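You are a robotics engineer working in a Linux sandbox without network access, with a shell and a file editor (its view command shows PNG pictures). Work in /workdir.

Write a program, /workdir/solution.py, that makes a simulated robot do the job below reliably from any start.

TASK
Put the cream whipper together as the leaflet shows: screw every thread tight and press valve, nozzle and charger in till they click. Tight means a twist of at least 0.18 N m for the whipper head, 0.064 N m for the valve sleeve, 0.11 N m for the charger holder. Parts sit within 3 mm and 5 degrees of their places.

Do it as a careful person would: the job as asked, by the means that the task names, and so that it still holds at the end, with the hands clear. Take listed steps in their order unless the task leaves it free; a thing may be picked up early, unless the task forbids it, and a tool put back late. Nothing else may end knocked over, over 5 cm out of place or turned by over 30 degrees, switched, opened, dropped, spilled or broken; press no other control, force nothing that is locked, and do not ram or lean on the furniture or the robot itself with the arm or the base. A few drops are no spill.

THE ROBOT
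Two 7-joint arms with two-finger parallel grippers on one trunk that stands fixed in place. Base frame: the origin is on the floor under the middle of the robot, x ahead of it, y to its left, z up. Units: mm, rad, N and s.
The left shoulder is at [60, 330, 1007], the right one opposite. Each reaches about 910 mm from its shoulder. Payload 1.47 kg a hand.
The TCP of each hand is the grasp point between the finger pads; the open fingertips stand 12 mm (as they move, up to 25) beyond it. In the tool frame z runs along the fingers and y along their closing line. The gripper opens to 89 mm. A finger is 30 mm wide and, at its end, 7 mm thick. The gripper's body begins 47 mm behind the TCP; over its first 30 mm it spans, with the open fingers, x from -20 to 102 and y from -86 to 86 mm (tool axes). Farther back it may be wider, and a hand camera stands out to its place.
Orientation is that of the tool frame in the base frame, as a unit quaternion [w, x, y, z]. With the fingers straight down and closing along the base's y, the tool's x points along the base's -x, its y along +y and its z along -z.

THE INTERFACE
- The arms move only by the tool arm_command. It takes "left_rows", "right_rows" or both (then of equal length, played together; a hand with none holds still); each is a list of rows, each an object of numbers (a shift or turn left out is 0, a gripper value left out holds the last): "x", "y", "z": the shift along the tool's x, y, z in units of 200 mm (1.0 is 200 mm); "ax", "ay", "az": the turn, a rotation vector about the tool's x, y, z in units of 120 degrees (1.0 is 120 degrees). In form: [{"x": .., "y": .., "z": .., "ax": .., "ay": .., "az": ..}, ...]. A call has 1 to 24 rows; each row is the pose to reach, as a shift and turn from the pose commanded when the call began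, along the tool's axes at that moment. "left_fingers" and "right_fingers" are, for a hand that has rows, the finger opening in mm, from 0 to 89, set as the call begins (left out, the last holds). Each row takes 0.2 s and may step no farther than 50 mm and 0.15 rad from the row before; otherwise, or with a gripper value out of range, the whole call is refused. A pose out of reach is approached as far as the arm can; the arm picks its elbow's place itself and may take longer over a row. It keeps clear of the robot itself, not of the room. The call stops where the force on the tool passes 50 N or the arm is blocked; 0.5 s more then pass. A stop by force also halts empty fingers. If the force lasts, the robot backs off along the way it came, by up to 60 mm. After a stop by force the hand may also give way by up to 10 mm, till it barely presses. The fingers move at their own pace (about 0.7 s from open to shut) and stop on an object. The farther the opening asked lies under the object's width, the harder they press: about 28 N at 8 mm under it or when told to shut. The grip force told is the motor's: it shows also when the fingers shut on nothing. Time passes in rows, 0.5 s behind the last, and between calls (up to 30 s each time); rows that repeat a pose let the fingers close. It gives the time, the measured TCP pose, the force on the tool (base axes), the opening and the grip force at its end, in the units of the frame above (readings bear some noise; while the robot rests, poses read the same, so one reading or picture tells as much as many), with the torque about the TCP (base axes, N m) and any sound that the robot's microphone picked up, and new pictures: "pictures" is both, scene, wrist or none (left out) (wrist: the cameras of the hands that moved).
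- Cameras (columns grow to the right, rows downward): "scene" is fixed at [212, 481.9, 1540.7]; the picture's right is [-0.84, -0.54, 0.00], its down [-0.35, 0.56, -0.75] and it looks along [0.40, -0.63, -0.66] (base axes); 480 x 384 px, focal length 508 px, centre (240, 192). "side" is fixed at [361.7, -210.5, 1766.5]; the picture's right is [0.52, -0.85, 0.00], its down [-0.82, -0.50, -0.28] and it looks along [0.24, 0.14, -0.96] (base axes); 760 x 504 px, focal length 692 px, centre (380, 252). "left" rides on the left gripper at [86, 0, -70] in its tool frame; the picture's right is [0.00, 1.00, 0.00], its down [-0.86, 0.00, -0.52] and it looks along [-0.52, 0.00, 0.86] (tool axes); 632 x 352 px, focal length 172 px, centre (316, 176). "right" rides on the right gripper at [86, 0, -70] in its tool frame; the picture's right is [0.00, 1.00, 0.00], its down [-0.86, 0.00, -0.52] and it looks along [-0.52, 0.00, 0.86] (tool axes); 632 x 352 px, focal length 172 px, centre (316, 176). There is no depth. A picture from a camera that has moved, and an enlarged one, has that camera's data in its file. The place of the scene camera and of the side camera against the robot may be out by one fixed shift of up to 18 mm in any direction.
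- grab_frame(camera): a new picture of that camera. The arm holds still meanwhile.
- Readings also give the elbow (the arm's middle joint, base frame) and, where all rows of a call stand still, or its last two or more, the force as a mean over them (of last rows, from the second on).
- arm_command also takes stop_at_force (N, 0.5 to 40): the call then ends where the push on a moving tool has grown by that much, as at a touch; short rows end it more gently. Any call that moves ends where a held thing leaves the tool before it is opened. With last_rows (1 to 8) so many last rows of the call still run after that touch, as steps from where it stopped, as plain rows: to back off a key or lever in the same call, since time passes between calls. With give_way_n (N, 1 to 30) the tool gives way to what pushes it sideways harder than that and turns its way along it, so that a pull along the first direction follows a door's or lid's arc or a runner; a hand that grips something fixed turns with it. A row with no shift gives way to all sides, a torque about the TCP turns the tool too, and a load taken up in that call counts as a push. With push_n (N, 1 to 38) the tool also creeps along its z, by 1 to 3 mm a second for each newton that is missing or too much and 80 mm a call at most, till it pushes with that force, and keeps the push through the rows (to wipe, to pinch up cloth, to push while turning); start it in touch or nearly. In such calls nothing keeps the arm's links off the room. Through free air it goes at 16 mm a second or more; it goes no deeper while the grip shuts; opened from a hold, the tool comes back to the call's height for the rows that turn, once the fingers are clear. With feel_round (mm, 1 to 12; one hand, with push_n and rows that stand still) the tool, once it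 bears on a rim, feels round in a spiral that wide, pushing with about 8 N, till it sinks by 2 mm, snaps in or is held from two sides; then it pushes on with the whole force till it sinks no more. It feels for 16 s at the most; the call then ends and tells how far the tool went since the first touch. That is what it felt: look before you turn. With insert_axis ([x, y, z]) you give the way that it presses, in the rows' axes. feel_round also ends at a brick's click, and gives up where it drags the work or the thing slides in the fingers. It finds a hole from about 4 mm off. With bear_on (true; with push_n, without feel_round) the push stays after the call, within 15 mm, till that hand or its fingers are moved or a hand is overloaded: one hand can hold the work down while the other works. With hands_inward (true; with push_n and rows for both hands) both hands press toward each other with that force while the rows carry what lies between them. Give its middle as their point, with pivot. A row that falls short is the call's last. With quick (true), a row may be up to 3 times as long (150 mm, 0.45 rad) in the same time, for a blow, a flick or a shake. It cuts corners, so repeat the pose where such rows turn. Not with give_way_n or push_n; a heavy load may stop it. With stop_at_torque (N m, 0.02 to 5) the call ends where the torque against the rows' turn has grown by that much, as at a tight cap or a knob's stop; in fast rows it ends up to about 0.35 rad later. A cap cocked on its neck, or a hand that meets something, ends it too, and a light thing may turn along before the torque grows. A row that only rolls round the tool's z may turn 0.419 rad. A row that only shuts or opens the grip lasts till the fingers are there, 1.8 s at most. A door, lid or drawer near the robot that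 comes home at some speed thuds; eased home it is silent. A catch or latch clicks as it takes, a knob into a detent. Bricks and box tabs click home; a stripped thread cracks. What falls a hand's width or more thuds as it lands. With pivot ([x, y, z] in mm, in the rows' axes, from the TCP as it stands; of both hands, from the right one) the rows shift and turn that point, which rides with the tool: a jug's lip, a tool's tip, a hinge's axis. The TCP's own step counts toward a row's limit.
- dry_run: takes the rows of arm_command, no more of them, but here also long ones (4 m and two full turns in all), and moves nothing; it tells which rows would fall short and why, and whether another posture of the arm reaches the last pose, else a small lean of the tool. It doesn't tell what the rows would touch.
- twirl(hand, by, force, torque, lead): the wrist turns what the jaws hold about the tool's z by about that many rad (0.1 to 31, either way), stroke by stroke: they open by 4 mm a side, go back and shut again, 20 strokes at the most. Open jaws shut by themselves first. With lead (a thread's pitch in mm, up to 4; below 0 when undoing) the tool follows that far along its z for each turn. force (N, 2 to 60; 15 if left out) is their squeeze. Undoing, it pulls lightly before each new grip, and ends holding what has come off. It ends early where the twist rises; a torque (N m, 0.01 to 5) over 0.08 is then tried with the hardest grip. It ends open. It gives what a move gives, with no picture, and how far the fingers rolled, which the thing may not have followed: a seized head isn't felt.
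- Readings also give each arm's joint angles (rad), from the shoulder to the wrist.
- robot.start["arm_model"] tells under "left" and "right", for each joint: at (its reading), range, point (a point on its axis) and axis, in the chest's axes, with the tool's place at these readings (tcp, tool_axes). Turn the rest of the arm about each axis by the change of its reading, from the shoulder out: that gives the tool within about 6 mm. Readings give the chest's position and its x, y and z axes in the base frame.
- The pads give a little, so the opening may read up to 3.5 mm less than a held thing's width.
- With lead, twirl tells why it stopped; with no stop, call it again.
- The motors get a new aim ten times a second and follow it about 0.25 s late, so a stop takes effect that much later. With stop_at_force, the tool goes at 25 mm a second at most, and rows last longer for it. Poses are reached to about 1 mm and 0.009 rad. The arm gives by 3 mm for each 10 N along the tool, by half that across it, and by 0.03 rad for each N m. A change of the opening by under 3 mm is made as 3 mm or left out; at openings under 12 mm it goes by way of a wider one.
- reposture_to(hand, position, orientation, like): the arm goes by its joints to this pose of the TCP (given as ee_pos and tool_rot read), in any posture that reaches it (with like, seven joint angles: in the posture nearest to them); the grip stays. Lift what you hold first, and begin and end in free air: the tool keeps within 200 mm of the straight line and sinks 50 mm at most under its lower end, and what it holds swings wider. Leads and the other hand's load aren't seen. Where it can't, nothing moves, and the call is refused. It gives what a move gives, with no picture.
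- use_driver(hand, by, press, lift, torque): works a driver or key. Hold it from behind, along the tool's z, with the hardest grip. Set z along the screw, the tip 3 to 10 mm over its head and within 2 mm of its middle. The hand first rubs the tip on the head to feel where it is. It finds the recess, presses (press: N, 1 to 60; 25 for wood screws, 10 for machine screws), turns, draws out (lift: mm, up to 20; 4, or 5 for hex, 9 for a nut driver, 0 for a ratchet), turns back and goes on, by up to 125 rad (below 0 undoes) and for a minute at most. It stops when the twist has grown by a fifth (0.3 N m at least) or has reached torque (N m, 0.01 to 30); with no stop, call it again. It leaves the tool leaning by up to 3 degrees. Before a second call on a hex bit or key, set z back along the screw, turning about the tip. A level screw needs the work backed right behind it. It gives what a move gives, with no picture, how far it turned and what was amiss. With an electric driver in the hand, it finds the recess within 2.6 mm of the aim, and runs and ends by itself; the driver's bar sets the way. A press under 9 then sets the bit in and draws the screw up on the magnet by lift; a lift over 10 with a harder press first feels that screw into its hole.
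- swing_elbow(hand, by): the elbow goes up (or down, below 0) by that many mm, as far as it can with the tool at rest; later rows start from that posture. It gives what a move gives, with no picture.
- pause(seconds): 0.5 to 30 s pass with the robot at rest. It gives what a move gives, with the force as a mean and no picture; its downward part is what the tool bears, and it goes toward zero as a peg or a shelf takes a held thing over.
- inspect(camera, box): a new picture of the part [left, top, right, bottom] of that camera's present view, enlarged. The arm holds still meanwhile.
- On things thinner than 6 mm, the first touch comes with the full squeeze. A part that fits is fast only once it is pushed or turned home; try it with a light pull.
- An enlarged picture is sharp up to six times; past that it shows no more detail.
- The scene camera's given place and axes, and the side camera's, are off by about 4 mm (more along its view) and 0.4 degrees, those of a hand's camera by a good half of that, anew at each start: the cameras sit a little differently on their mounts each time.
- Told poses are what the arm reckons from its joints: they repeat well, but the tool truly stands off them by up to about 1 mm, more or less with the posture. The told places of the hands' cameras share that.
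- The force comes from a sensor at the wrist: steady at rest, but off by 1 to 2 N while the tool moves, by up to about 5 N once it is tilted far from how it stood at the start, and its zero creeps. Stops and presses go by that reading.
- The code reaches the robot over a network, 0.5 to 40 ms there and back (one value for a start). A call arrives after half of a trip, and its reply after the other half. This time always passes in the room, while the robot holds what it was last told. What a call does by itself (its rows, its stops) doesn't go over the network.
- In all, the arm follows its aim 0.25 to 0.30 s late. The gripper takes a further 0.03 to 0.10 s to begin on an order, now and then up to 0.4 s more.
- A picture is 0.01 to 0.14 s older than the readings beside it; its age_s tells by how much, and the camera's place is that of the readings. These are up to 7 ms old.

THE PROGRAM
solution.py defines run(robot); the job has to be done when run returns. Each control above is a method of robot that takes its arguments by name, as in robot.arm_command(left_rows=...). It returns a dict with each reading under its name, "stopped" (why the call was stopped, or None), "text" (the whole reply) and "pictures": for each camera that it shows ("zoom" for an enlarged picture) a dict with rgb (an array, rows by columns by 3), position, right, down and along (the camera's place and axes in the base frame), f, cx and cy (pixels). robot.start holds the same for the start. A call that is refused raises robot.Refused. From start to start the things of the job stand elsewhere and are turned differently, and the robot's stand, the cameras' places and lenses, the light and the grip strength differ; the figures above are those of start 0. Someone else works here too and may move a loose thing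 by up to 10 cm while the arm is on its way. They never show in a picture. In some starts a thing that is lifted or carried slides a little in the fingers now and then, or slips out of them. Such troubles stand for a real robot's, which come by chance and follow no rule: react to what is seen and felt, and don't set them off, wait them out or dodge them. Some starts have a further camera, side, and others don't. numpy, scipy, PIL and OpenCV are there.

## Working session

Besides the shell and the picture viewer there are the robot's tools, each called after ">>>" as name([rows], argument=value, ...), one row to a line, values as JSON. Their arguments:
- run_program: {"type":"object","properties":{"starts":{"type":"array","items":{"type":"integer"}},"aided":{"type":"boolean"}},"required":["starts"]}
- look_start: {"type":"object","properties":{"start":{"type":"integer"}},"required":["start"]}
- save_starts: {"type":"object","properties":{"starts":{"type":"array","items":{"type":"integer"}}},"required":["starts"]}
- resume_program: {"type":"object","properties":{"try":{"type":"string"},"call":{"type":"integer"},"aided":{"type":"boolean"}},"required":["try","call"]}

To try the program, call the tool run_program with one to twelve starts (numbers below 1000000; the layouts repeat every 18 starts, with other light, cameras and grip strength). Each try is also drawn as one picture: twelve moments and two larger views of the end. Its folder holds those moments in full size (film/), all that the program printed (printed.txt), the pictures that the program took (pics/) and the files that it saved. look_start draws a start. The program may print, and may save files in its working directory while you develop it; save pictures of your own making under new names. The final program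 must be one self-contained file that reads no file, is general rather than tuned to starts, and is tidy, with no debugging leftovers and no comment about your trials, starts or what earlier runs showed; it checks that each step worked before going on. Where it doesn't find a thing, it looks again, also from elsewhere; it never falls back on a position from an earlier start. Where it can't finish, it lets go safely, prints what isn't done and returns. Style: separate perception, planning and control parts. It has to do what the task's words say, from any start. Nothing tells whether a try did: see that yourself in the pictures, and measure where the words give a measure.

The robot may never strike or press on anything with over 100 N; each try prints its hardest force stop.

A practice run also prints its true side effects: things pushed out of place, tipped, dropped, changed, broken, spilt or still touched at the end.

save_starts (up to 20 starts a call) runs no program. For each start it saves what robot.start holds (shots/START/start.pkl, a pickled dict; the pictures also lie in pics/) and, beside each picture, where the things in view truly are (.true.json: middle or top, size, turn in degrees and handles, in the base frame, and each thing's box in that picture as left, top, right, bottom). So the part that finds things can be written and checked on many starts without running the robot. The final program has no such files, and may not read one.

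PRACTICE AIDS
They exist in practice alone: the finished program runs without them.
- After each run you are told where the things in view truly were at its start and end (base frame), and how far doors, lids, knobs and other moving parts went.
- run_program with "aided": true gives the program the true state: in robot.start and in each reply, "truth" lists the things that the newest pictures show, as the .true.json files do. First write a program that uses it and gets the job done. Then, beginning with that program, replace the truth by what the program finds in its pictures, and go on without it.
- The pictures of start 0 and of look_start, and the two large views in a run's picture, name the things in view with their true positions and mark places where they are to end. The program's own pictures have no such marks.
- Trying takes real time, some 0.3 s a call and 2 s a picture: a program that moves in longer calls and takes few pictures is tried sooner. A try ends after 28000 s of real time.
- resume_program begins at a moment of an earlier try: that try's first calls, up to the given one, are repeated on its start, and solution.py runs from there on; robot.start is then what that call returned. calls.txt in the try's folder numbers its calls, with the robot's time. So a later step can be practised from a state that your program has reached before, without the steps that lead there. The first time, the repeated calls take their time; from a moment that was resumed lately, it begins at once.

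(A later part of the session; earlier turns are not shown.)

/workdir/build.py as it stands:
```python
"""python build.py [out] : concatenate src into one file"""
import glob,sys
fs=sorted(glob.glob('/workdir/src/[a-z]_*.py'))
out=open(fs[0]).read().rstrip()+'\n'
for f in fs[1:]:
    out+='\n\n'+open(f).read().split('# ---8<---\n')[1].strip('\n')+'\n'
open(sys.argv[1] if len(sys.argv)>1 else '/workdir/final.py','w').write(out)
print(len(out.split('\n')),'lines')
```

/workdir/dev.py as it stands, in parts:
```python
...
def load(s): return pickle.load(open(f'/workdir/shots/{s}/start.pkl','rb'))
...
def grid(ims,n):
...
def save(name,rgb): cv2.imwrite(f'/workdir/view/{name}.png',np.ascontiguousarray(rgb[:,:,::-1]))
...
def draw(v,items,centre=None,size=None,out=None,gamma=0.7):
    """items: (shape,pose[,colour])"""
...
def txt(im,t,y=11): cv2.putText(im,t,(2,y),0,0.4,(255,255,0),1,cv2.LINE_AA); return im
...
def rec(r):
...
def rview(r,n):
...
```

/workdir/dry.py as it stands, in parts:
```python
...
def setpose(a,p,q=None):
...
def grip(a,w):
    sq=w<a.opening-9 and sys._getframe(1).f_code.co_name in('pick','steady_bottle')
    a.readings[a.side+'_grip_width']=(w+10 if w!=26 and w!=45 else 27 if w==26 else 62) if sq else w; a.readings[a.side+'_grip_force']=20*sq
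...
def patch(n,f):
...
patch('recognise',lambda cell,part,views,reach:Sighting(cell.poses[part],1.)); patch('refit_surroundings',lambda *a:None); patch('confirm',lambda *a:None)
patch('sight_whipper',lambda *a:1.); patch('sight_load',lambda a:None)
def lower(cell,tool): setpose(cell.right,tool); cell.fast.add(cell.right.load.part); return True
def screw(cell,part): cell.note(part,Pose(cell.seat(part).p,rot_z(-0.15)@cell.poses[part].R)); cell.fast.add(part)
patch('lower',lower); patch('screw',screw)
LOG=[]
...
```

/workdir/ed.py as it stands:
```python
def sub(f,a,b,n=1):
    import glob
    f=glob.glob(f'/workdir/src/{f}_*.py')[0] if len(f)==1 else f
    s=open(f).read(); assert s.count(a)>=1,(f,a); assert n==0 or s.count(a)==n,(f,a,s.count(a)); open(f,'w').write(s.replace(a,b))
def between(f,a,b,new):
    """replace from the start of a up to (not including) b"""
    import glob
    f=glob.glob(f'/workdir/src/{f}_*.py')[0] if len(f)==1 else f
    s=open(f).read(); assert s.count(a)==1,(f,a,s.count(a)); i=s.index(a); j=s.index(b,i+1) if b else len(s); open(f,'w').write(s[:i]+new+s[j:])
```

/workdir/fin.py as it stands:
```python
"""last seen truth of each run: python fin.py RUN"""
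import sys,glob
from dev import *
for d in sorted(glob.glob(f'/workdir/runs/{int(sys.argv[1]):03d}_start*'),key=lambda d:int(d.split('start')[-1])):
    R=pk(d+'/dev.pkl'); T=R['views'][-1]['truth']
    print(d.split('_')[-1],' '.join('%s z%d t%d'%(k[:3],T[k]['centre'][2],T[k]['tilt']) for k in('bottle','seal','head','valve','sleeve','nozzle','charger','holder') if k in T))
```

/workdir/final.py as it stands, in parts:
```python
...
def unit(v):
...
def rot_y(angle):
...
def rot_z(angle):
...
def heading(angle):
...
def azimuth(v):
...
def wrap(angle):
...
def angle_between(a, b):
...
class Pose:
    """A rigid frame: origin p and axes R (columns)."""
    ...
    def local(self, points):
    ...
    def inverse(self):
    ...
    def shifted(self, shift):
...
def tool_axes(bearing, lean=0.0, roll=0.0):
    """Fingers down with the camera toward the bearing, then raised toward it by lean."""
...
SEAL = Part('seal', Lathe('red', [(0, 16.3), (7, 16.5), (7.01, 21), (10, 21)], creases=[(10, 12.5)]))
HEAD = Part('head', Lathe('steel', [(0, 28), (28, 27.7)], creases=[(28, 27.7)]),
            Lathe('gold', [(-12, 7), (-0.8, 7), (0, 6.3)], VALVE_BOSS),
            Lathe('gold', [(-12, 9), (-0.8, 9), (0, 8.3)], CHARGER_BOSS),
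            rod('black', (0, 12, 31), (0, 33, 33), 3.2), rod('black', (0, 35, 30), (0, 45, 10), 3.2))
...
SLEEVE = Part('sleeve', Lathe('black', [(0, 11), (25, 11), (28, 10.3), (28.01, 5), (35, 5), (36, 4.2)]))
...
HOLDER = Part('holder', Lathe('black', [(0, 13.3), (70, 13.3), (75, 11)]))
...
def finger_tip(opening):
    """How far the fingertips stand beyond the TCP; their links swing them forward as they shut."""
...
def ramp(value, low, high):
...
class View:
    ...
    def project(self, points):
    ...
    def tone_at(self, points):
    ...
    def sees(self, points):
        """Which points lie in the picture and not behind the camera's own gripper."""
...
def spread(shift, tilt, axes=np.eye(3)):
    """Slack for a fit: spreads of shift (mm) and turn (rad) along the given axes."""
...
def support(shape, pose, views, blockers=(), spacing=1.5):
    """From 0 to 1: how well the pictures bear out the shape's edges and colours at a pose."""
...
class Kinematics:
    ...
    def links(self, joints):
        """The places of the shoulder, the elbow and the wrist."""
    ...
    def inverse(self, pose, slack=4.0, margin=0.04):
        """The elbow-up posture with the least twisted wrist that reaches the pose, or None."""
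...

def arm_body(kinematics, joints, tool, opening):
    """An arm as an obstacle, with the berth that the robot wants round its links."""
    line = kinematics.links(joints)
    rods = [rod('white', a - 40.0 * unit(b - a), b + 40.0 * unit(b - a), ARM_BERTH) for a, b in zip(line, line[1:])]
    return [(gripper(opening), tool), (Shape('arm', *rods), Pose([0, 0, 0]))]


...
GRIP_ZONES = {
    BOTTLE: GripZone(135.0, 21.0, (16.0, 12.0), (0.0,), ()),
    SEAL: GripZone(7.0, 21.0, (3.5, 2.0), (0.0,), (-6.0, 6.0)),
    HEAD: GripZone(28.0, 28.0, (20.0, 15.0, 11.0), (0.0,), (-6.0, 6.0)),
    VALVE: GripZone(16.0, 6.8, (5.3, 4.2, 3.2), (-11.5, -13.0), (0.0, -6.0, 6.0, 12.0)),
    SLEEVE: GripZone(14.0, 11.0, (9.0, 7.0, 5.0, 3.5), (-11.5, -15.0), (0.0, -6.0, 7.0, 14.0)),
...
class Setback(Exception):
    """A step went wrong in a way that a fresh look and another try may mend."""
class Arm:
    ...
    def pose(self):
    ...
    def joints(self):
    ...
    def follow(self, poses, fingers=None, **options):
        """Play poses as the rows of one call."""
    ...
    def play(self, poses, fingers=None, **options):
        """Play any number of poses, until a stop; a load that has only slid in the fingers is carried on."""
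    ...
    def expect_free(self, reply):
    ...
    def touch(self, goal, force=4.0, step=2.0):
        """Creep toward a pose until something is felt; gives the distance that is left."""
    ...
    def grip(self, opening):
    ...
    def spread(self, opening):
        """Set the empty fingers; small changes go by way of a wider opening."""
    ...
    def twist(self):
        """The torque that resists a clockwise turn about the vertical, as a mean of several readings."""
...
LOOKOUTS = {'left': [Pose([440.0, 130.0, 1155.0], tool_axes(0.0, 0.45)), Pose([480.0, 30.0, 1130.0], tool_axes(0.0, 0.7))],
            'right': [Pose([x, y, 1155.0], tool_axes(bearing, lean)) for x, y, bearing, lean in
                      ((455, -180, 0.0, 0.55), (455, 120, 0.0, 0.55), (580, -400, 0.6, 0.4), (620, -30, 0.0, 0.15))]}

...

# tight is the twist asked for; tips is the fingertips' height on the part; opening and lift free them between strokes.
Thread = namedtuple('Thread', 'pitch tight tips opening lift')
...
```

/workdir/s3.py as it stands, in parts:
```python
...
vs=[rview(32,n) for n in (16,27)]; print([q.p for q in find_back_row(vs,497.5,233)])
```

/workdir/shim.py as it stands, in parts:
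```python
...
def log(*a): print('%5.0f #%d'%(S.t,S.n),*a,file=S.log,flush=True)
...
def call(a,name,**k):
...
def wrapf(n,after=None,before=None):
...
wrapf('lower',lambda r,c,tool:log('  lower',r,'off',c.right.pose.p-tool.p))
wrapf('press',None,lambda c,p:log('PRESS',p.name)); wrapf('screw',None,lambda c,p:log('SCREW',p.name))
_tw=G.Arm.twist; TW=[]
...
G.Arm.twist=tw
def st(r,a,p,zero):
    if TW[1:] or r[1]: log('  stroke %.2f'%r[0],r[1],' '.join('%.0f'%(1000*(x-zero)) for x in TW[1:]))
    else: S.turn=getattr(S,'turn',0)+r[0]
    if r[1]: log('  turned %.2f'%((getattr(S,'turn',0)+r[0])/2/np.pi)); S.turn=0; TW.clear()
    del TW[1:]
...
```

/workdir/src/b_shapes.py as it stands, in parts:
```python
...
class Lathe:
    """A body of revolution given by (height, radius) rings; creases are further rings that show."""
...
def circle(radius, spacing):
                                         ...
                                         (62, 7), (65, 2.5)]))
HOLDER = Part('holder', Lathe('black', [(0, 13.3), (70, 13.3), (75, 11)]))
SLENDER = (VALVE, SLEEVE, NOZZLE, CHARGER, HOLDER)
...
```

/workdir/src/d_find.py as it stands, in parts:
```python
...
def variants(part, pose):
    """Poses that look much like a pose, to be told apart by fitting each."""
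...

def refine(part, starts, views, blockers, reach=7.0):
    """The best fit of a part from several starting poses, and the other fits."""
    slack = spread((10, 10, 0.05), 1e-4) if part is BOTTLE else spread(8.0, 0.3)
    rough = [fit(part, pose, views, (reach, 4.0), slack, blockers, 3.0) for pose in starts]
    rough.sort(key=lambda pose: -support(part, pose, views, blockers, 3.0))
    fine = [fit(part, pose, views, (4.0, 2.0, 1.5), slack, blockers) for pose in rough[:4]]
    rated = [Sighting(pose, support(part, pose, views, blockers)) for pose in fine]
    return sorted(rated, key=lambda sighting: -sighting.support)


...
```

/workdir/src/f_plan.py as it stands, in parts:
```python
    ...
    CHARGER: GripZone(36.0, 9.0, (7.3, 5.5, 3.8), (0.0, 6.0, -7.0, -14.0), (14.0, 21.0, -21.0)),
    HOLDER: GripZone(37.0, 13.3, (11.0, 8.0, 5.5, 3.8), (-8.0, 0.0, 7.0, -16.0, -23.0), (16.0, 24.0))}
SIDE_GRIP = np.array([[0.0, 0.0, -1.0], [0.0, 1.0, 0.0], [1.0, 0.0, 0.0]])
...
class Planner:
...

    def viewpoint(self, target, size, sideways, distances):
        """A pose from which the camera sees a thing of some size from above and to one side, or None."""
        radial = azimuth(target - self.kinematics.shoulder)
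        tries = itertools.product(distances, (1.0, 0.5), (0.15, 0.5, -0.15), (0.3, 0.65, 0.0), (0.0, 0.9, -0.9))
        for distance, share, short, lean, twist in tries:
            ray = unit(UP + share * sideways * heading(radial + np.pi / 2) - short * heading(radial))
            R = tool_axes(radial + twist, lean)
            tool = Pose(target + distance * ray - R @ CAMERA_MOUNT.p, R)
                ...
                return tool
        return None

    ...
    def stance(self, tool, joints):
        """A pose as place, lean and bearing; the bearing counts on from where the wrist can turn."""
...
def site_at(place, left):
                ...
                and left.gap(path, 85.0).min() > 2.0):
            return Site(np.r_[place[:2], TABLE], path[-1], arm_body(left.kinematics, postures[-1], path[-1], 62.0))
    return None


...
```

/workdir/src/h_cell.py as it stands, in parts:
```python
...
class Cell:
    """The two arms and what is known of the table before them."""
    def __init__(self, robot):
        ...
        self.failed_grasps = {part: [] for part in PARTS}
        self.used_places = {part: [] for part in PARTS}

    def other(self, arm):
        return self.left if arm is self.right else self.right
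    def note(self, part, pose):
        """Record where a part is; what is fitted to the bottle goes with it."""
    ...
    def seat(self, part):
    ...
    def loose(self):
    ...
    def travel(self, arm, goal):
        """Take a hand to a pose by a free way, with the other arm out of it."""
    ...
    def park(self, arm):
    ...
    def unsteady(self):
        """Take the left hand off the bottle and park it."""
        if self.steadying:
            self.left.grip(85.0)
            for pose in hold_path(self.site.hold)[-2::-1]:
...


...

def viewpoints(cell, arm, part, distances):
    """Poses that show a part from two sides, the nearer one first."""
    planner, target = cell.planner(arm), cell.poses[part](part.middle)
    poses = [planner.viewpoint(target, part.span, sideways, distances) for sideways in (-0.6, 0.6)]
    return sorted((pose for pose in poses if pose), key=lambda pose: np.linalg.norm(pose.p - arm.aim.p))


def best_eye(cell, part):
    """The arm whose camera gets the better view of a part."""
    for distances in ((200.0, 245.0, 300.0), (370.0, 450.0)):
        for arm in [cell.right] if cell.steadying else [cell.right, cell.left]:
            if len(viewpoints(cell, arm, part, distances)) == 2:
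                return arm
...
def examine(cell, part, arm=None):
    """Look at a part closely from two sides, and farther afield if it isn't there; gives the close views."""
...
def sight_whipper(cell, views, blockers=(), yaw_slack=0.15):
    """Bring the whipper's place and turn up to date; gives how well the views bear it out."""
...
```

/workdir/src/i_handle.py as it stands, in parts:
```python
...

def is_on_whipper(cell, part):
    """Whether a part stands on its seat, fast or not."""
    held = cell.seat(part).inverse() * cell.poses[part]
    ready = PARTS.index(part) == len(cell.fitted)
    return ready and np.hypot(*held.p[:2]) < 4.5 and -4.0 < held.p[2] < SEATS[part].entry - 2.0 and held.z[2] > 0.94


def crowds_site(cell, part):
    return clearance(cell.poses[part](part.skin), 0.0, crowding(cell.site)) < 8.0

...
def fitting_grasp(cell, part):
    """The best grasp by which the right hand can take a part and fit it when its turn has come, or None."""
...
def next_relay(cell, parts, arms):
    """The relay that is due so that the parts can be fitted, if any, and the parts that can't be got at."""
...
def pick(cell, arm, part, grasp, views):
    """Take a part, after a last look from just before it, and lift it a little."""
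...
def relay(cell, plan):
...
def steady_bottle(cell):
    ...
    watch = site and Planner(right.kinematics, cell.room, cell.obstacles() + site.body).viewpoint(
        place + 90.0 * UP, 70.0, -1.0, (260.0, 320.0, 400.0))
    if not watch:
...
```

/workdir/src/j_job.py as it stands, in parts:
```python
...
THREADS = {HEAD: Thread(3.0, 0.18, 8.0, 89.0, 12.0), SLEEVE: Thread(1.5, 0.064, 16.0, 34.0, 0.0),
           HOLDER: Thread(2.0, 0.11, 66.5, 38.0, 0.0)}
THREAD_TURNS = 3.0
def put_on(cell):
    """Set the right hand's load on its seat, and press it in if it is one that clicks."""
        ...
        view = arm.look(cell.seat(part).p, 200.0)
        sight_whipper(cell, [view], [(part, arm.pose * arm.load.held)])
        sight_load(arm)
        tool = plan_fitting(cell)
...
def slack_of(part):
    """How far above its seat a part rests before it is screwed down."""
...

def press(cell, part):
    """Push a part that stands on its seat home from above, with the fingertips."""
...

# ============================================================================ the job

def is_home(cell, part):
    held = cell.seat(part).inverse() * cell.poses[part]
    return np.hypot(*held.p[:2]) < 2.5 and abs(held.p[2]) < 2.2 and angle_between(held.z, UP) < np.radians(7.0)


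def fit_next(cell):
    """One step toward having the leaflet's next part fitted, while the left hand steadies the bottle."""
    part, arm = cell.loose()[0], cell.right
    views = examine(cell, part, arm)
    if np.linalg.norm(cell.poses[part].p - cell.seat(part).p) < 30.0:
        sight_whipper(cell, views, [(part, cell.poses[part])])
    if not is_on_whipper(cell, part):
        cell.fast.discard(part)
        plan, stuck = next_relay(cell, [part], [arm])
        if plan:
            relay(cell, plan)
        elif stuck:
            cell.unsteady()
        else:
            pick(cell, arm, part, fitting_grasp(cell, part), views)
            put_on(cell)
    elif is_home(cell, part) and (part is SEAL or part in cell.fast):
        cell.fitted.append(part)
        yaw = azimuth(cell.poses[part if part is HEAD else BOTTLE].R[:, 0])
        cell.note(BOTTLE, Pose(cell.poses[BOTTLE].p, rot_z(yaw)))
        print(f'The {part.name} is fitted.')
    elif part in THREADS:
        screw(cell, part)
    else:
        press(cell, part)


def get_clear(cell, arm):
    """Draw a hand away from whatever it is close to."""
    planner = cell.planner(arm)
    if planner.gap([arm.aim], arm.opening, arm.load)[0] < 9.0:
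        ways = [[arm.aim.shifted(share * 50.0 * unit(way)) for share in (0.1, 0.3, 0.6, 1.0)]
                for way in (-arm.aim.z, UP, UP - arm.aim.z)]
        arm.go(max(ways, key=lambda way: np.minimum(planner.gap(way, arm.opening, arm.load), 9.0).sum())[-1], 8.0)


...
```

View /workdir/view/a.png

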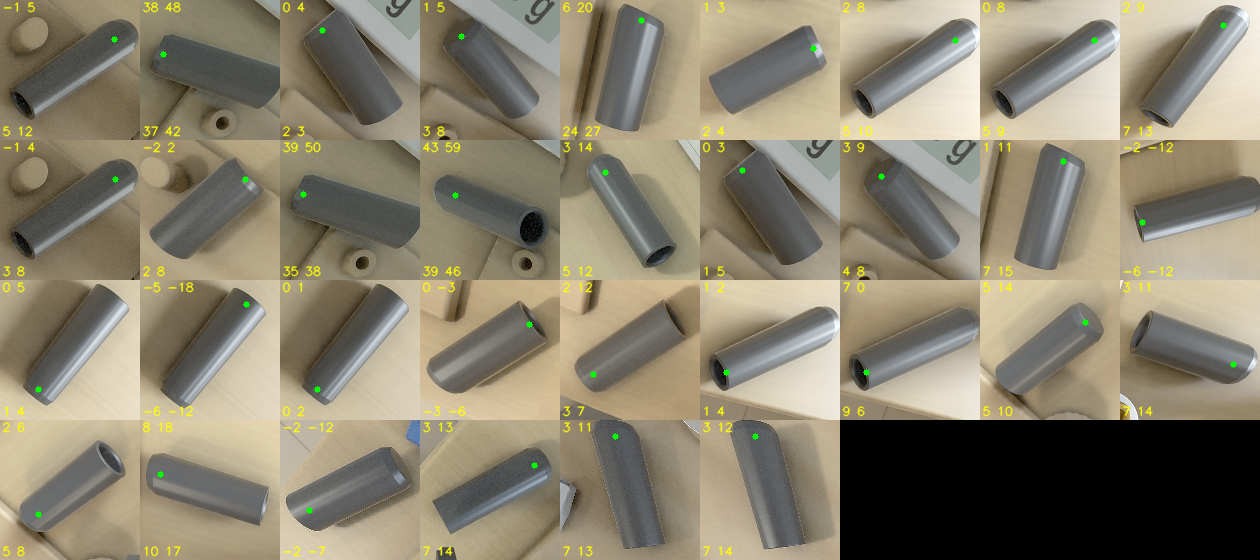

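```bash
cd /workdir; cat > /tmp/e.py <<'E'
import sys; sys.path.insert(0,'/workdir')
from ed import *
sub('b',"Lathe('black', [(0, 13.3), (70, 13.3), (75, 11)]))","Lathe('black', [(0, 13.4), (70, 13.4), (75, 11)], creases=[(0, 10.5), (70, 13.4), (75, 11)]))")
sub('d','''def refine(part, starts, views, blockers, reach=7.0):
''','''def wrong_way_round(pose, views):
    """From 0 to 1: how much the holder's ends speak against a pose. Its mouth is dark, its top is not."""
    doubts = [0.0]
    for view, (height, sign) in itertools.product(views, ((0.0, -1.0), (HOLDER.length, 1.0))):
        eye = pose.local(view.camera.p) - height * UP
        if sign * unit(eye)[2] > 0.28 and view.sees(pose(height * UP)):
            face = np.vstack([radius * circle(radius, 2.0) for radius in (3.0, 6.0)])
            wall = [HOLDER.radius * heading(azimuth(eye) + angle) - sign * depth * UP
                    for angle in np.linspace(-0.9, 0.9, 7) for depth in (8.0, 12.0, 16.0, 20.0)]
            face, wall = (view.tone_at(pose(np.add(points, height * UP)))[:, 2] for points in (face, wall))
            doubts.append(ramp(sign * (np.percentile(wall, 15) - np.percentile(face, 25) - 0.55), 0.0, 0.5))
    return max(doubts)


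def rating(part, pose, views, blockers=(), spacing=1.5):
    doubt = wrong_way_round(pose, views) if part is HOLDER else 0.0
    return support(part, pose, views, blockers, spacing) * (1.0 - 0.3 * doubt)


def refine(part, starts, views, blockers, reach=7.0):
''')
sub('d',"rated = [Sighting(pose, support(part, pose, views, blockers)) for pose in fine]","rated = [Sighting(pose, rating(part, pose, views, blockers)) for pose in fine]")
sub('d','''def rating(part, pose, views, blockers=(), spacing=1.5):
    doubt = wrong_way_round(pose, views) if part is HOLDER else 0.0
    return support(part, pose, views, blockers, spacing) * (1.0 - 0.3 * doubt)


def refine(part, starts, views, blockers, reach=7.0):
''','''def refine(part, starts, views, blockers):
''')
sub('d',"(reach, 4.0), slack, blockers, 3.0)","(7.0, 4.0), slack, blockers, 3.0)")
sub('d',"""    rated = [Sighting(pose, rating(part, pose, views, blockers)) for pose in fine]
""","""    trust = [1.0 - 0.3 * wrong_way_round(pose, views) if part is HOLDER else 1.0 for pose in fine]
    rated = [Sighting(pose, share * support(part, pose, views, blockers)) for pose, share in zip(fine, trust)]
""")
sub('f',"HOLDER: GripZone(37.0, 13.3,","HOLDER: GripZone(37.0, 13.4,")
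E
python /tmp/e.py; cat > hd2.py <<'E'
import sys,glob,os
from dev import *
from j_job import *
ims=[]
for r in sys.argv[1:]:
  for d in sorted(glob.glob(f'/workdir/runs/{int(r):03d}_start*')):
    d=os.path.basename(d); V=rec(d)['views']
    for f in rec(d)['fits']:
        if f[1]!='holder' or not f[3] or f[3][0][2]>850: continue
        q=Pose(*f[3]); vs=[rview(d,n) for n in f[2]]
        S=refine(HOLDER,variants(HOLDER,q),vs,[]); q=S[0].pose
        v=vs[0]; c=q(HOLDER.middle); im=draw(v,[],c,95*v.f/v.camera.local(c)[2],110,.5)
        u=(v.project(q(70*UP))-v.project(c))*110/(95*v.f/v.camera.local(c)[2])+55; cv2.circle(im,tuple(map(int,u)),3,(0,255,0),-1)
        ims.append(txt(im,'%d %d'%(100*S[0].support,100*S[1].support)))
save('a',grid(ims[:66],11))
E
python hd2.py 34 35; head -c 1200 s2.py; echo; head -c 900 s3.py
```

```text
from dry import *
ims=[]
for s in (7,0):
    vs,T=over(s); sc=pk(f'view/scene{s}.pkl'); c=np.array([round((sc['front']+391.5)/5)*5,round((sc['left']-110)/10)*10]); print(c,list(T))
    for v in vs:
        im=plane(dict(rgb=v.rgb,position=v.camera.p,right=v.camera.R[:,0],down=v.camera.R[:,1],along=v.camera.R[:,2],f=v.f,cx=v.centre[0]+.5,cy=v.centre[1]+.5),[c[0],c[1],798],[0,-1,0],[-1,0,0],(-110,110),(20,140),0.4,20); ims.append(im)
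save('a',grid(ims,2))

from dev import *
from h_cell import *
for s in range(18):
    vs,T=over(s); sc=pk(f'view/scene{s}.pkl'); f,l=sc['front'],sc['left']
    a,b=find_back_row(vs,f,l); o=np.array([f,l,780])
    bd=find_board(vs,np.array([f+140,l-330]),np.array([80.,260.]))
    print(s,f,l,a.p,'%.1f'%np.degrees(azimuth(a.R[:,0])),b.p,'%.1f'%np.degrees(azimuth(b.R[:,0])),(bd.p-T['board']['centre'])[:2],'%.1f'%(np.degrees(azimuth(bd.R[:,0]))-90-T['board']['yaw']))
    pickle.dump([(a.p,a.R),(b.p,b.R)],open(f'view/back{s}.pkl','wb'))
vs=[rview(32,n) for n in (16,27)]; print([q.p for q in find_back_row(vs,497.5,233)])
```

View /workdir/view/a.png

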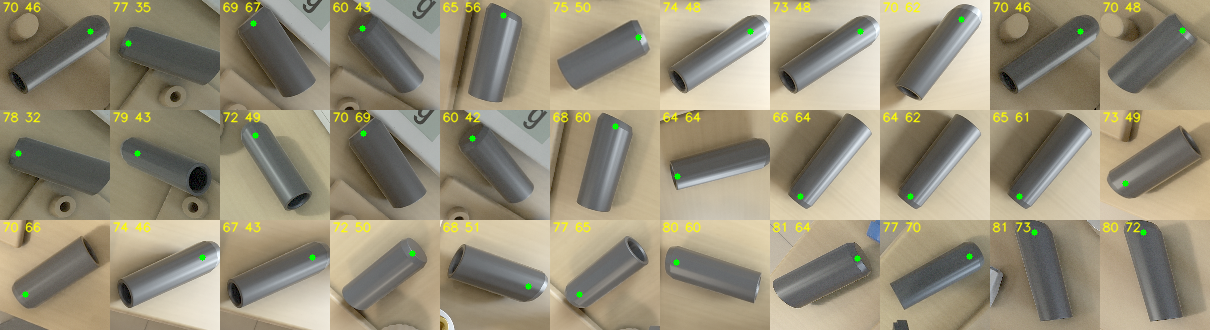

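```bash
cd /workdir; cat > /tmp/e.py <<'E'
import sys; sys.path.insert(0,'/workdir')
from ed import *
# viewpoints
sub('f','''    def viewpoint(self, target, size, sideways, distances):
        """A pose from which the camera sees a thing of some size from above and to one side, or None."""
''','''    def viewpoint(self, target, size, aside, distances):
        """A pose from which the camera sees a thing of some size from above and somewhat aside, or None."""
''')
sub('f',"share * sideways * heading(radial + np.pi / 2) - short","share * aside - short")
between('h','def viewpoints','def best_eye','''def viewpoints(cell, arm, part, distances):
    """Poses that show a part from two sides, and a lying holder from one end too; the nearest first."""
    planner, target = cell.planner(arm), cell.poses[part](part.middle)
    outward = unit((target - arm.kinematics.shoulder) * [1, 1, 0])
    poses = [planner.viewpoint(target, part.span, side * np.cross(UP, outward), distances) for side in (-0.6, 0.6)]
    along = cell.poses[part].z @ outward
    if part is HOLDER and abs(along) > 0.6 and all(poses):
        poses.append(planner.viewpoint(target, part.span, -0.6 * np.sign(along) * cell.poses[part].z, distances))
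    return sorted(filter(None, poses), key=lambda pose: np.linalg.norm(pose.p - arm.aim.p))


''')
sub('h',"if len(viewpoints(cell, arm, part, distances)) == 2:","if len(viewpoints(cell, arm, part, distances)) >= 2:")
sub('i',"place + 90.0 * UP, 70.0, -1.0, (260.0, 320.0, 400.0))","place + 90.0 * UP, 70.0, heading(-np.pi / 2), (260.0, 320.0, 400.0))")
# berth
sub('e','''def arm_body(kinematics, joints, tool, opening):
    """An arm as an obstacle, with the berth that the robot wants round its links."""''','''def arm_body(kinematics, joints, tool, opening, berth=ARM_BERTH):
    """An arm as an obstacle, with the berth that the robot wants round its links."""''')
sub('e',"b + 40.0 * unit(b - a), ARM_BERTH)","b + 40.0 * unit(b - a), berth)")
sub('f',"""            return Site(np.r_[place[:2], TABLE], path[-1], arm_body(left.kinematics, postures[-1], path[-1], 62.0))""",
"""            body = arm_body(left.kinematics, postures[-1], path[-1], 62.0, ARM_BERTH + 12.0)
            return Site(np.r_[place[:2], TABLE], path[-1], body)""")
sub('h','''        """Take the left hand off the bottle and park it."""
        if self.steadying:
''','''        """Take the left hand off the bottle and park it, once the right hand is out of its way."""
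        if self.steadying:
            with contextlib.suppress(Setback):
                self.park(self.right)
''')
sub('h',"""        self.used_places = {part: [] for part in PARTS}
""","""        self.used_places = {part: [] for part in PARTS}
        self.corrections = dict.fromkeys(PARTS, 0)
""")
between('i','def is_on_whipper','def crowds_site','''def is_on_whipper(cell, part):
    """Whether a part stands on its seat, fast or not."""
    held = cell.seat(part).inverse() * cell.poses[part]
    off_centre, upright = (10.0, 0.8) if part is SEAL else (5.5, 0.94)
    return (PARTS.index(part) == len(cell.fitted) and np.hypot(*held.p[:2]) < off_centre and held.z[2] > upright
            and -7.0 < held.p[2] < max(SEATS[part].entry - 2.0, 9.0))


''')
sub('j',"""        sight_whipper(cell, [view], [(part, arm.pose * arm.load.held)])
""","""        sight_whipper(cell, [view], [(part, arm.pose * arm.load.held)], yaw_slack=0.002)
""")
between('j','def press(cell','# ============================================================================ the job','''def straddling(cell, direction, tolerance, wish):
    """The right hand's bearing with the fingers to both sides of a direction and the wrist wound back about as wished."""
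    radial = azimuth(cell.poses[BOTTLE].p - cell.right.kinematics.shoulder)
    bearings = radial + np.linspace(-2.6, 2.6, 105)
    return min(bearings[np.abs(np.sin(bearings - direction)) <= tolerance], key=lambda b: abs(b - radial - wish))


def hover(cell, part, opening, bearing):
    """Bring the right hand, pointing down, over a part that stands on its seat."""
    cell.right.spread(opening)
    cell.travel(cell.right, Pose(cell.poses[part](part.length * UP) + 52.0 * UP, tool_axes(bearing)))


def press(cell, part):
    """Push a part that stands on its seat home from above, with the fingertips."""
    arm, pose, opening = cell.right, cell.poses[part], 30.0 if part is SEAL else 0.0
    hover(cell, part, opening, straddling(cell, azimuth(pose.z) + np.pi / 2, 0.1 if part is SEAL else 1.0, 0.0))
    home, heard = Pose(cell.seat(part).p + (part.length + finger_tip(opening)) * UP, arm.aim.R), len(arm.sounds)
    arm.touch(Pose(np.r_[arm.aim.p[:2], home.p[2] - 2.0], home.R), 3.0, 2.0)
    inward = (home.p - arm.aim.p) * [1, 1, 0] * (part is SEAL)
    arm.follow([arm.aim.shifted(share * inward) for share in ramp(np.arange(12), 3, 9)], push_n=6.0 if part is SEAL else 18.0)
    if 'snap' in arm.sounds[heard:] or arm.pose.p[2] < home.p[2] + 0.5:
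        cell.fast.add(part)
    arm.go(arm.aim.shifted(30.0 * UP), 10.0)


def rolled(tool, angle, pitch=0.0):
    return tool * Pose([0, 0, pitch * angle / (2 * np.pi)], rot_z(angle))


def roll(cell, angle, step):
    arm = cell.right
    arm.expect_free(arm.play([rolled(arm.aim, part) for part in np.linspace(0, angle, int(abs(angle) / step) + 2)[1:]]))


@contextlib.contextmanager
def holding(cell, part, tips, bearing, lift):
    """Grip a part on the whipper from above, with the fingertips at some height over its seat; then let go and rise."""
    arm, width, opening = cell.right, 2 * GRIP_ZONES[part].radius, cell.right.opening
    roll(cell, cell.planner(arm).stance(arm.aim, arm.joints)[6] - bearing, 0.4)
    if arm.touch(Pose(cell.seat(part).p + (tips + finger_tip(width)) * UP, tool_axes(bearing)), 5.0, 4.0) > 2.0:
        raise Setback(f'the fingers met something on their way round the {part.name}')
    try:
        arm.grip(width - 10.0)
        if abs(arm.opening - width) > 3.5:
            raise Setback(f'the fingers did not close on the {part.name}')
        yield
    finally:
        arm.grip(opening)
    arm.go(arm.aim.shifted(lift * UP))


def screw(cell, part):
    """Turn a part down its thread from above, stroke by stroke, until it is tight."""
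    arm, thread, pose = cell.right, THREADS[part], cell.poses[part]
    slack, turned = np.clip(pose.p[2] - cell.seat(part).p[2], 0.0, slack_of(part)), 0.0

    def wound_back():
        return straddling(cell, azimuth(pose.R[:, 1]) - turned, 0.5 if part is HEAD else 1.0, 2.6)

    hover(cell, part, thread.opening, wound_back())
    zero = arm.twist()
    while turned < 2 * np.pi * (THREAD_TURNS + 1.5):
        height = max(slack - thread.pitch * turned / (2 * np.pi), 0.75 * thread.pitch)
        with holding(cell, part, height + thread.tips, wound_back(), thread.lift):
            start = arm.joints[6]
            seated = run_down(arm, thread)
            tight = seated and part is not HOLDER and tighten(arm, thread, zero)
            turned += max(arm.joints[6] - start, 0.3)
        if seated and part is HOLDER:
            # The nozzle leaves room for a deep grip only while the fingers stand to both sides of it.
            with holding(cell, part, 52.0, straddling(cell, azimuth(cell.seat(part).R[:, 0]) + 0.3, 0.05, 0.5), 17.0):
                tight = tighten(arm, thread, zero)
        cell.note(part, Pose(pose.p - min(slack, thread.pitch * turned / (2 * np.pi)) * UP, rot_z(-turned) @ pose.R))
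        if tight:
            cell.fast.add(part)
            arm.go(arm.aim.shifted(35.0 * UP))
            return
    raise Setback(f'the {part.name} did not come tight')


def run_down(arm, thread):
    """Turn as far as the wrist goes; tells whether the twist rose on the way."""
    angles = np.arange(0.2, min(2.1 - arm.joints[6], 4.85), 0.2)
    reply = arm.follow([rolled(arm.aim, angle, thread.pitch) for angle in angles],
                       stop_at_torque=float(np.clip(0.8 * thread.tight, 0.08, 0.12)))
    if reply['stopped'] and 'torque' not in reply['stopped']:
        arm.expect_free(reply)
    return bool(reply['stopped'])


def tighten(arm, thread, zero):
    """Turn on in small steps, measuring the twist; tells whether it is well over what is asked."""
    twists = [0.0]
    while len(twists) < 12 and max(twists) < 1.4 * thread.tight + 0.04:
        arm.follow([rolled(arm.aim, 0.06)])
        twists.append(arm.twist() - zero)
    return max(twists) > 1.15 * thread.tight + 0.02


def swivel(cell, angle):
    """Turn the whole whipper clockwise by its head, in the loosened left hand."""
    pose = cell.poses[HEAD]
    bearing = straddling(cell, azimuth(pose.R[:, 1]), 0.2, angle / 2)
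    hover(cell, HEAD, THREADS[HEAD].opening, bearing)
    with holding(cell, HEAD, THREADS[HEAD].tips + 2.0, bearing, 45.0):
        try:
            cell.left.grip(70.0)
            roll(cell, angle, 0.1)
        finally:
            cell.left.grip(45.0)
    cell.note(HEAD, Pose(pose.p, rot_z(-angle) @ pose.R))


def square(cell, part):
    """Set a leaning part upright by pinching it."""
    bearing = straddling(cell, azimuth(cell.poses[part].z) + np.pi / 2, 0.1, 0.0)
    hover(cell, part, 2 * part.radius + 14.0, bearing)
    with holding(cell, part, 3.0, bearing, 55.0):
        cell.right.call('pause', seconds=0.5)


''')
between('j','def is_home','def get_clear','''def is_home(cell, part):
    rise = (cell.poses[part](part.middle) - cell.seat(part)(part.middle))[2]
    return rise < 2.0 if part is SEAL else rise < 3.0 and part in cell.fast


def fit_next(cell):
    """One step toward having the leaflet's next part fitted, while the left hand steadies the bottle."""
    part, arm = cell.loose()[0], cell.right
    views = examine(cell, part, arm)
    if np.linalg.norm(cell.poses[part].p - cell.seat(part).p) < 30.0:
        sight_whipper(cell, views, [(part, cell.poses[part])])
    if is_on_whipper(cell, part):
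        fasten(cell, part)
        return
    cell.fast.discard(part)
    plan, stuck = next_relay(cell, [part], [arm])
    if plan:
        relay(cell, plan)
    elif stuck:
        cell.unsteady()
    else:
        pick(cell, arm, part, fitting_grasp(cell, part), views)
        put_on(cell)


def fasten(cell, part):
    """One step toward having a part, just seen on its seat, fast and straight."""
    pose, may_correct = cell.poses[part], cell.corrections[part] < 2
    askew = wrap(azimuth(pose.R[:, 0]) - WHIPPER_YAW)
    if not is_home(cell, part):
        (screw if part in THREADS else press)(cell, part)
    elif part is HEAD and abs(askew) > np.radians(28.0) and may_correct:
        cell.corrections[part] += 1
        swivel(cell, askew)
    elif part is NOZZLE and angle_between(pose.z, UP) > np.radians(3.2) and may_correct:
        cell.corrections[part] += 1
        square(cell, part)
    else:
        cell.fitted.append(part)
        yaw = azimuth(cell.poses[part if part is HEAD else BOTTLE].R[:, 0])
        cell.note(BOTTLE, Pose(cell.poses[BOTTLE].p, rot_z(yaw)))
        print(f'The {part.name} is fitted.')


''')
sub('j',"arm.expect_free(arm.play([rolled(arm.aim, part) for part in np.linspace(0, angle, int(abs(angle) / step) + 2)[1:]]))",
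"angles = np.linspace(0.0, angle, int(abs(angle) / step) + 2)[1:]\n    arm.expect_free(arm.play([rolled(arm.aim, so_far) for so_far in angles]))")
between('shim.py','def st(r','_route=','''def st(r,a,thread,zero):
    log('  stroke',r,' '.join('%.0f'%(1000*(x-zero)) for x in TW[1:])); del TW[1:]
wrapf('tighten',st); wrapf('swivel',None,lambda c,a:log('PRESS swivel %.2f'%a)); wrapf('square',None,lambda c,p:log('PRESS square'))
''')
sub('shim.py',"wrapf('screw',None,lambda c,p:log('SCREW',p.name))","wrapf('screw',None,lambda c,p:(log('SCREW',p.name),TW.clear()))")
E
python /tmp/e.py; cat > /tmp/t.py <<'E'
import sys; sys.path.insert(0,'/workdir')
from dev import *
from j_job import *
for s in (0,5,11):
  class R: start=load(s)
  c=Cell(R)
  for a in (c.left,c.right):
    print([a.kinematics.inverse(p,15.) is not None for p in LOOKOUTS[a.side]])
print([(x,y,z,c.right.kinematics.inverse(Pose([x,y,z],tool_axes(0.,l)),25.) is not None) for x,y,z,l in((600,-60,1130,.15),(580,-30,1130,.15),(600,-60,1110,.2),(620,-30,1130,.3))])
E
python /tmp/t.py; grep -h turned runs/035_start*/log.txt | awk '{printf "%s ",$4}'
```

```text
[True, True]
[True, True, True, False]
[True, True]
[True, True, True, False]
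[True, True]
[True, True, True, False]
[(600, -60, 1130, True), (580, -30, 1130, True), (600, -60, 1110, True), (620, -30, 1130, True)]
3.02 3.00 3.04 3.06 3.02 3.06 0.04 2.95 2.93 2.94 3.01 3.07 3.01 3.04 3.01 3.03 
```

```bash
cd /workdir; cat > /tmp/e.py <<'E'
import sys; sys.path.insert(0,'/workdir')
from ed import *
sub('h',"((455, -180, 0.0, 0.55), (455, 120, 0.0, 0.55), (580, -400, 0.6, 0.4), (620, -30, 0.0, 0.15))","((455, -180, 0.0, 0.55), (455, 120, 0.0, 0.55), (580, -400, 0.6, 0.4), (580, -30, 0.0, 0.15))")
sub('h',"Pose([x, y, 1155.0], tool_axes(bearing, lean)) for x, y, bearing, lean in","Pose([x, y, z], tool_axes(bearing, lean)) for x, y, z, bearing, lean in")
sub('h',"((455, -180, 0.0, 0.55), (455, 120, 0.0, 0.55), (580, -400, 0.6, 0.4), (580, -30, 0.0, 0.15))","((455, -180, 1155, 0.0, 0.55), (455, 120, 1155, 0.0, 0.55),\n                       (580, -400, 1155, 0.6, 0.4), (580, -30, 1130, 0.0, 0.15))")
between('j','# tight is the twist','THREAD_TURNS',"""# tight is the twist asked for, tips the fingertips' height on the part, lift what frees them between strokes.
Thread = namedtuple('Thread', 'pitch tight tips lift')
THREADS = {HEAD: Thread(3.0, 0.18, 8.0, 12.0), SLEEVE: Thread(1.5, 0.064, 16.0, 0.0), HOLDER: Thread(2.0, 0.11, 66.5, 0.0)}
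""")
sub('j','''def hover(cell, part, opening, bearing):
    """Bring the right hand, pointing down, over a part that stands on its seat."""
    cell.right.spread(opening)
''','''def free_opening(part):
    """The opening at which the fingers can go round a part on the whipper."""
    return 89.0 if part is HEAD else 2 * part.radius + 12.0


def hover(cell, part, bearing, opening=None):
    """Bring the right hand, pointing down, over a part that stands on its seat."""
    cell.right.spread(free_opening(part) if opening is None else opening)
''')
sub('j',"hover(cell, part, opening, straddling(cell, azimuth(pose.z) + np.pi / 2, 0.1 if part is SEAL else 1.0, 0.0))","hover(cell, part, straddling(cell, azimuth(pose.z) + np.pi / 2, 0.1 if part is SEAL else 1.0, 0.0), opening)")
sub('j',"arm, width, opening = cell.right, 2 * GRIP_ZONES[part].radius, cell.right.opening","arm, width = cell.right, 2 * GRIP_ZONES[part].radius")
sub('j',"""    finally:
        arm.grip(opening)""","""    finally:
        arm.grip(free_opening(part))""")
sub('j',"hover(cell, part, thread.opening, wound_back())","hover(cell, part, wound_back())")
sub('j',"hover(cell, HEAD, THREADS[HEAD].opening, bearing)","hover(cell, HEAD, bearing)")
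sub('j',"hover(cell, part, 2 * part.radius + 14.0, bearing)","hover(cell, part, bearing)")
E
python /tmp/e.py; sed -i 's/^def screw(cell,part): cell.note/def screw(cell,part): cell.note/' dry.py; (OMP_NUM_THREADS=1 python dry.py 2 9 & OMP_NUM_THREADS=1 python dry.py 4 10; wait)
```

```text
Traceback (most recent call last):
  File "/workdir/dry.py", line 68, in <module>
    try: go(s)
         ~~^^^
  File "/workdir/dry.py", line 59, in go
    J.Cell=mk; LOG.clear(); RT.clear(); ROWS[0]=0; t=time.time(); J.run(Robot())
                                                                  ~~~~~^^^^^^^^^
  File "/workdir/src/j_job.py", line 301, in run
    advance(cell)
    ~~~~~~~^^^^^^
  File "/workdir/src/j_job.py", line 278, in advance
    fit_next(cell)
    ~~~~~~~~^^^^^^
  File "/workdir/src/j_job.py", line 220, in fit_next
    put_on(cell)
    ~~~~~~^^^^^^
  File "/workdir/src/j_job.py", line 17, in put_on
    sight_whipper(cell, [view], [(part, arm.pose * arm.load.held)], yaw_slack=0.002)
    ~~~~~~~~~~~~~^^^^^^^^^^^^^^^^^^^^^^^^^^^^^^^^^^^^^^^^^^^^^^^^^^^^^^^^^^^^^^^^^^^
TypeError: <lambda>() got an unexpected keyword argument 'yaw_slack'
Traceback (most recent call last):
  File "/workdir/dry.py", line 68, in <module>
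    try: go(s)
         ~~^^^
  File "/workdir/dry.py", line 59, in go
    J.Cell=mk; LOG.clear(); RT.clear(); ROWS[0]=0; t=time.time(); J.run(Robot())
                                                                  ~~~~~^^^^^^^^^
  File "/workdir/src/j_job.py", line 301, in run
    advance(cell)
    ~~~~~~~^^^^^^
  File "/workdir/src/j_job.py", line 278, in advance
    fit_next(cell)
    ~~~~~~~~^^^^^^
  File "/workdir/src/j_job.py", line 220, in fit_next
    put_on(cell)
    ~~~~~~^^^^^^
  File "/workdir/src/j_job.py", line 17, in put_on
    sight_whipper(cell, [view], [(part, arm.pose * arm.load.held)], yaw_slack=0.002)
    ~~~~~~~~~~~~~^^^^^^^^^^^^^^^^^^^^^^^^^^^^^^^^^^^^^^^^^^^^^^^^^^^^^^^^^^^^^^^^^^^
TypeError: <lambda>() got an unexpected keyword argument 'yaw_slack'
```

```bash
cd /workdir; cat > /tmp/e.py <<'E'
import sys; sys.path.insert(0,'/workdir')
from ed import *
sub('dry.py',"patch('sight_whipper',lambda *a:1.)","patch('sight_whipper',lambda *a,**k:1.)")
sub('dry.py',"in('pick','steady_bottle')","in('pick','steady_bottle','holding','swivel')")
between('dry.py','def lower(cell','LOG=[]','''import os
ALL=os.environ.get('ALL'); TURN=[0]; TW=[0]
def lower(cell,tool):
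    p=cell.right.load.part; TURN[0]=0; setpose(cell.right,tool.shifted(slack_of(p)*UP))
    if ALL and p is NOZZLE: cell.right.load=cell.right.load._replace(held=cell.right.load.held.turned(rot_y(.1),cell.right.load.held.p))
    if p not in THREADS and not ALL: cell.fast.add(p)
    return True
_rd=J.run_down
def run_down(arm,thread):
    q=arm.joints[6]; _rd(arm,thread); TURN[0]+=arm.joints[6]-q; TW[0]=0; return TURN[0]>18
def twist(a): TW[0]+=.1; return TW[0] if sys._getframe(1).f_code.co_name!='screw' else 0
_screw=J.screw
def screw(cell,part):
    q=cell.poses[part]
    if ALL: _screw(cell,part)
    cell.note(part,Pose(cell.seat(part).p,rot_z(.6 if ALL else -0.15)@q.R)); cell.fast.add(part)
G.Arm.twist=twist; G.Arm.call=lambda *a,**k:{}
patch('lower',lower); patch('screw',screw); patch('run_down',run_down)
for n in('press','swivel','square'):
    def w(*a,f=getattr(J,n),n=n): LOG.append(n); f(*a)
    patch(n,w)
''')
E
python /tmp/e.py;  (ALL=1 OMP_NUM_THREADS=1 python dry.py 2 9 & OMP_NUM_THREADS=1 python dry.py 4 10; wait) 2>&1 | tail -20
```

```text
4 bot>0.0 hea>0.4 noz>0.3 hol>0.1 sea0.0 hea0.0 swivel val0.3 sle0.1 noz0.0 cha0.2 hol0.0 | 24s route 14s sim 345s
2 bot>0.0 val>0.1 noz>1.9 cha>0.1 hol>L3.1 sea0.0 hea0.1 swivel val0.1 press sle0.4 noz0.1 square cha0.1 hol0.3 | 28s route 16s sim 616s
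10 bot>0.0 val>0.1 sle>0.9 noz>L1.4 cha>L0.4 sea0.0 hea0.2 val0.1 sle0.1 noz0.1 cha0.0 hol0.3 | 29s route 18s sim 398s
9 bot>0.0 sea>0.0 hea>0.0 val>L0.1 val>0.1 noz>0.7 sea0.0 hea0.0 swivel val0.0 press sle0.2 noz0.1 square cha0.2 hol0.2 | 29s route 14s sim 642s
```

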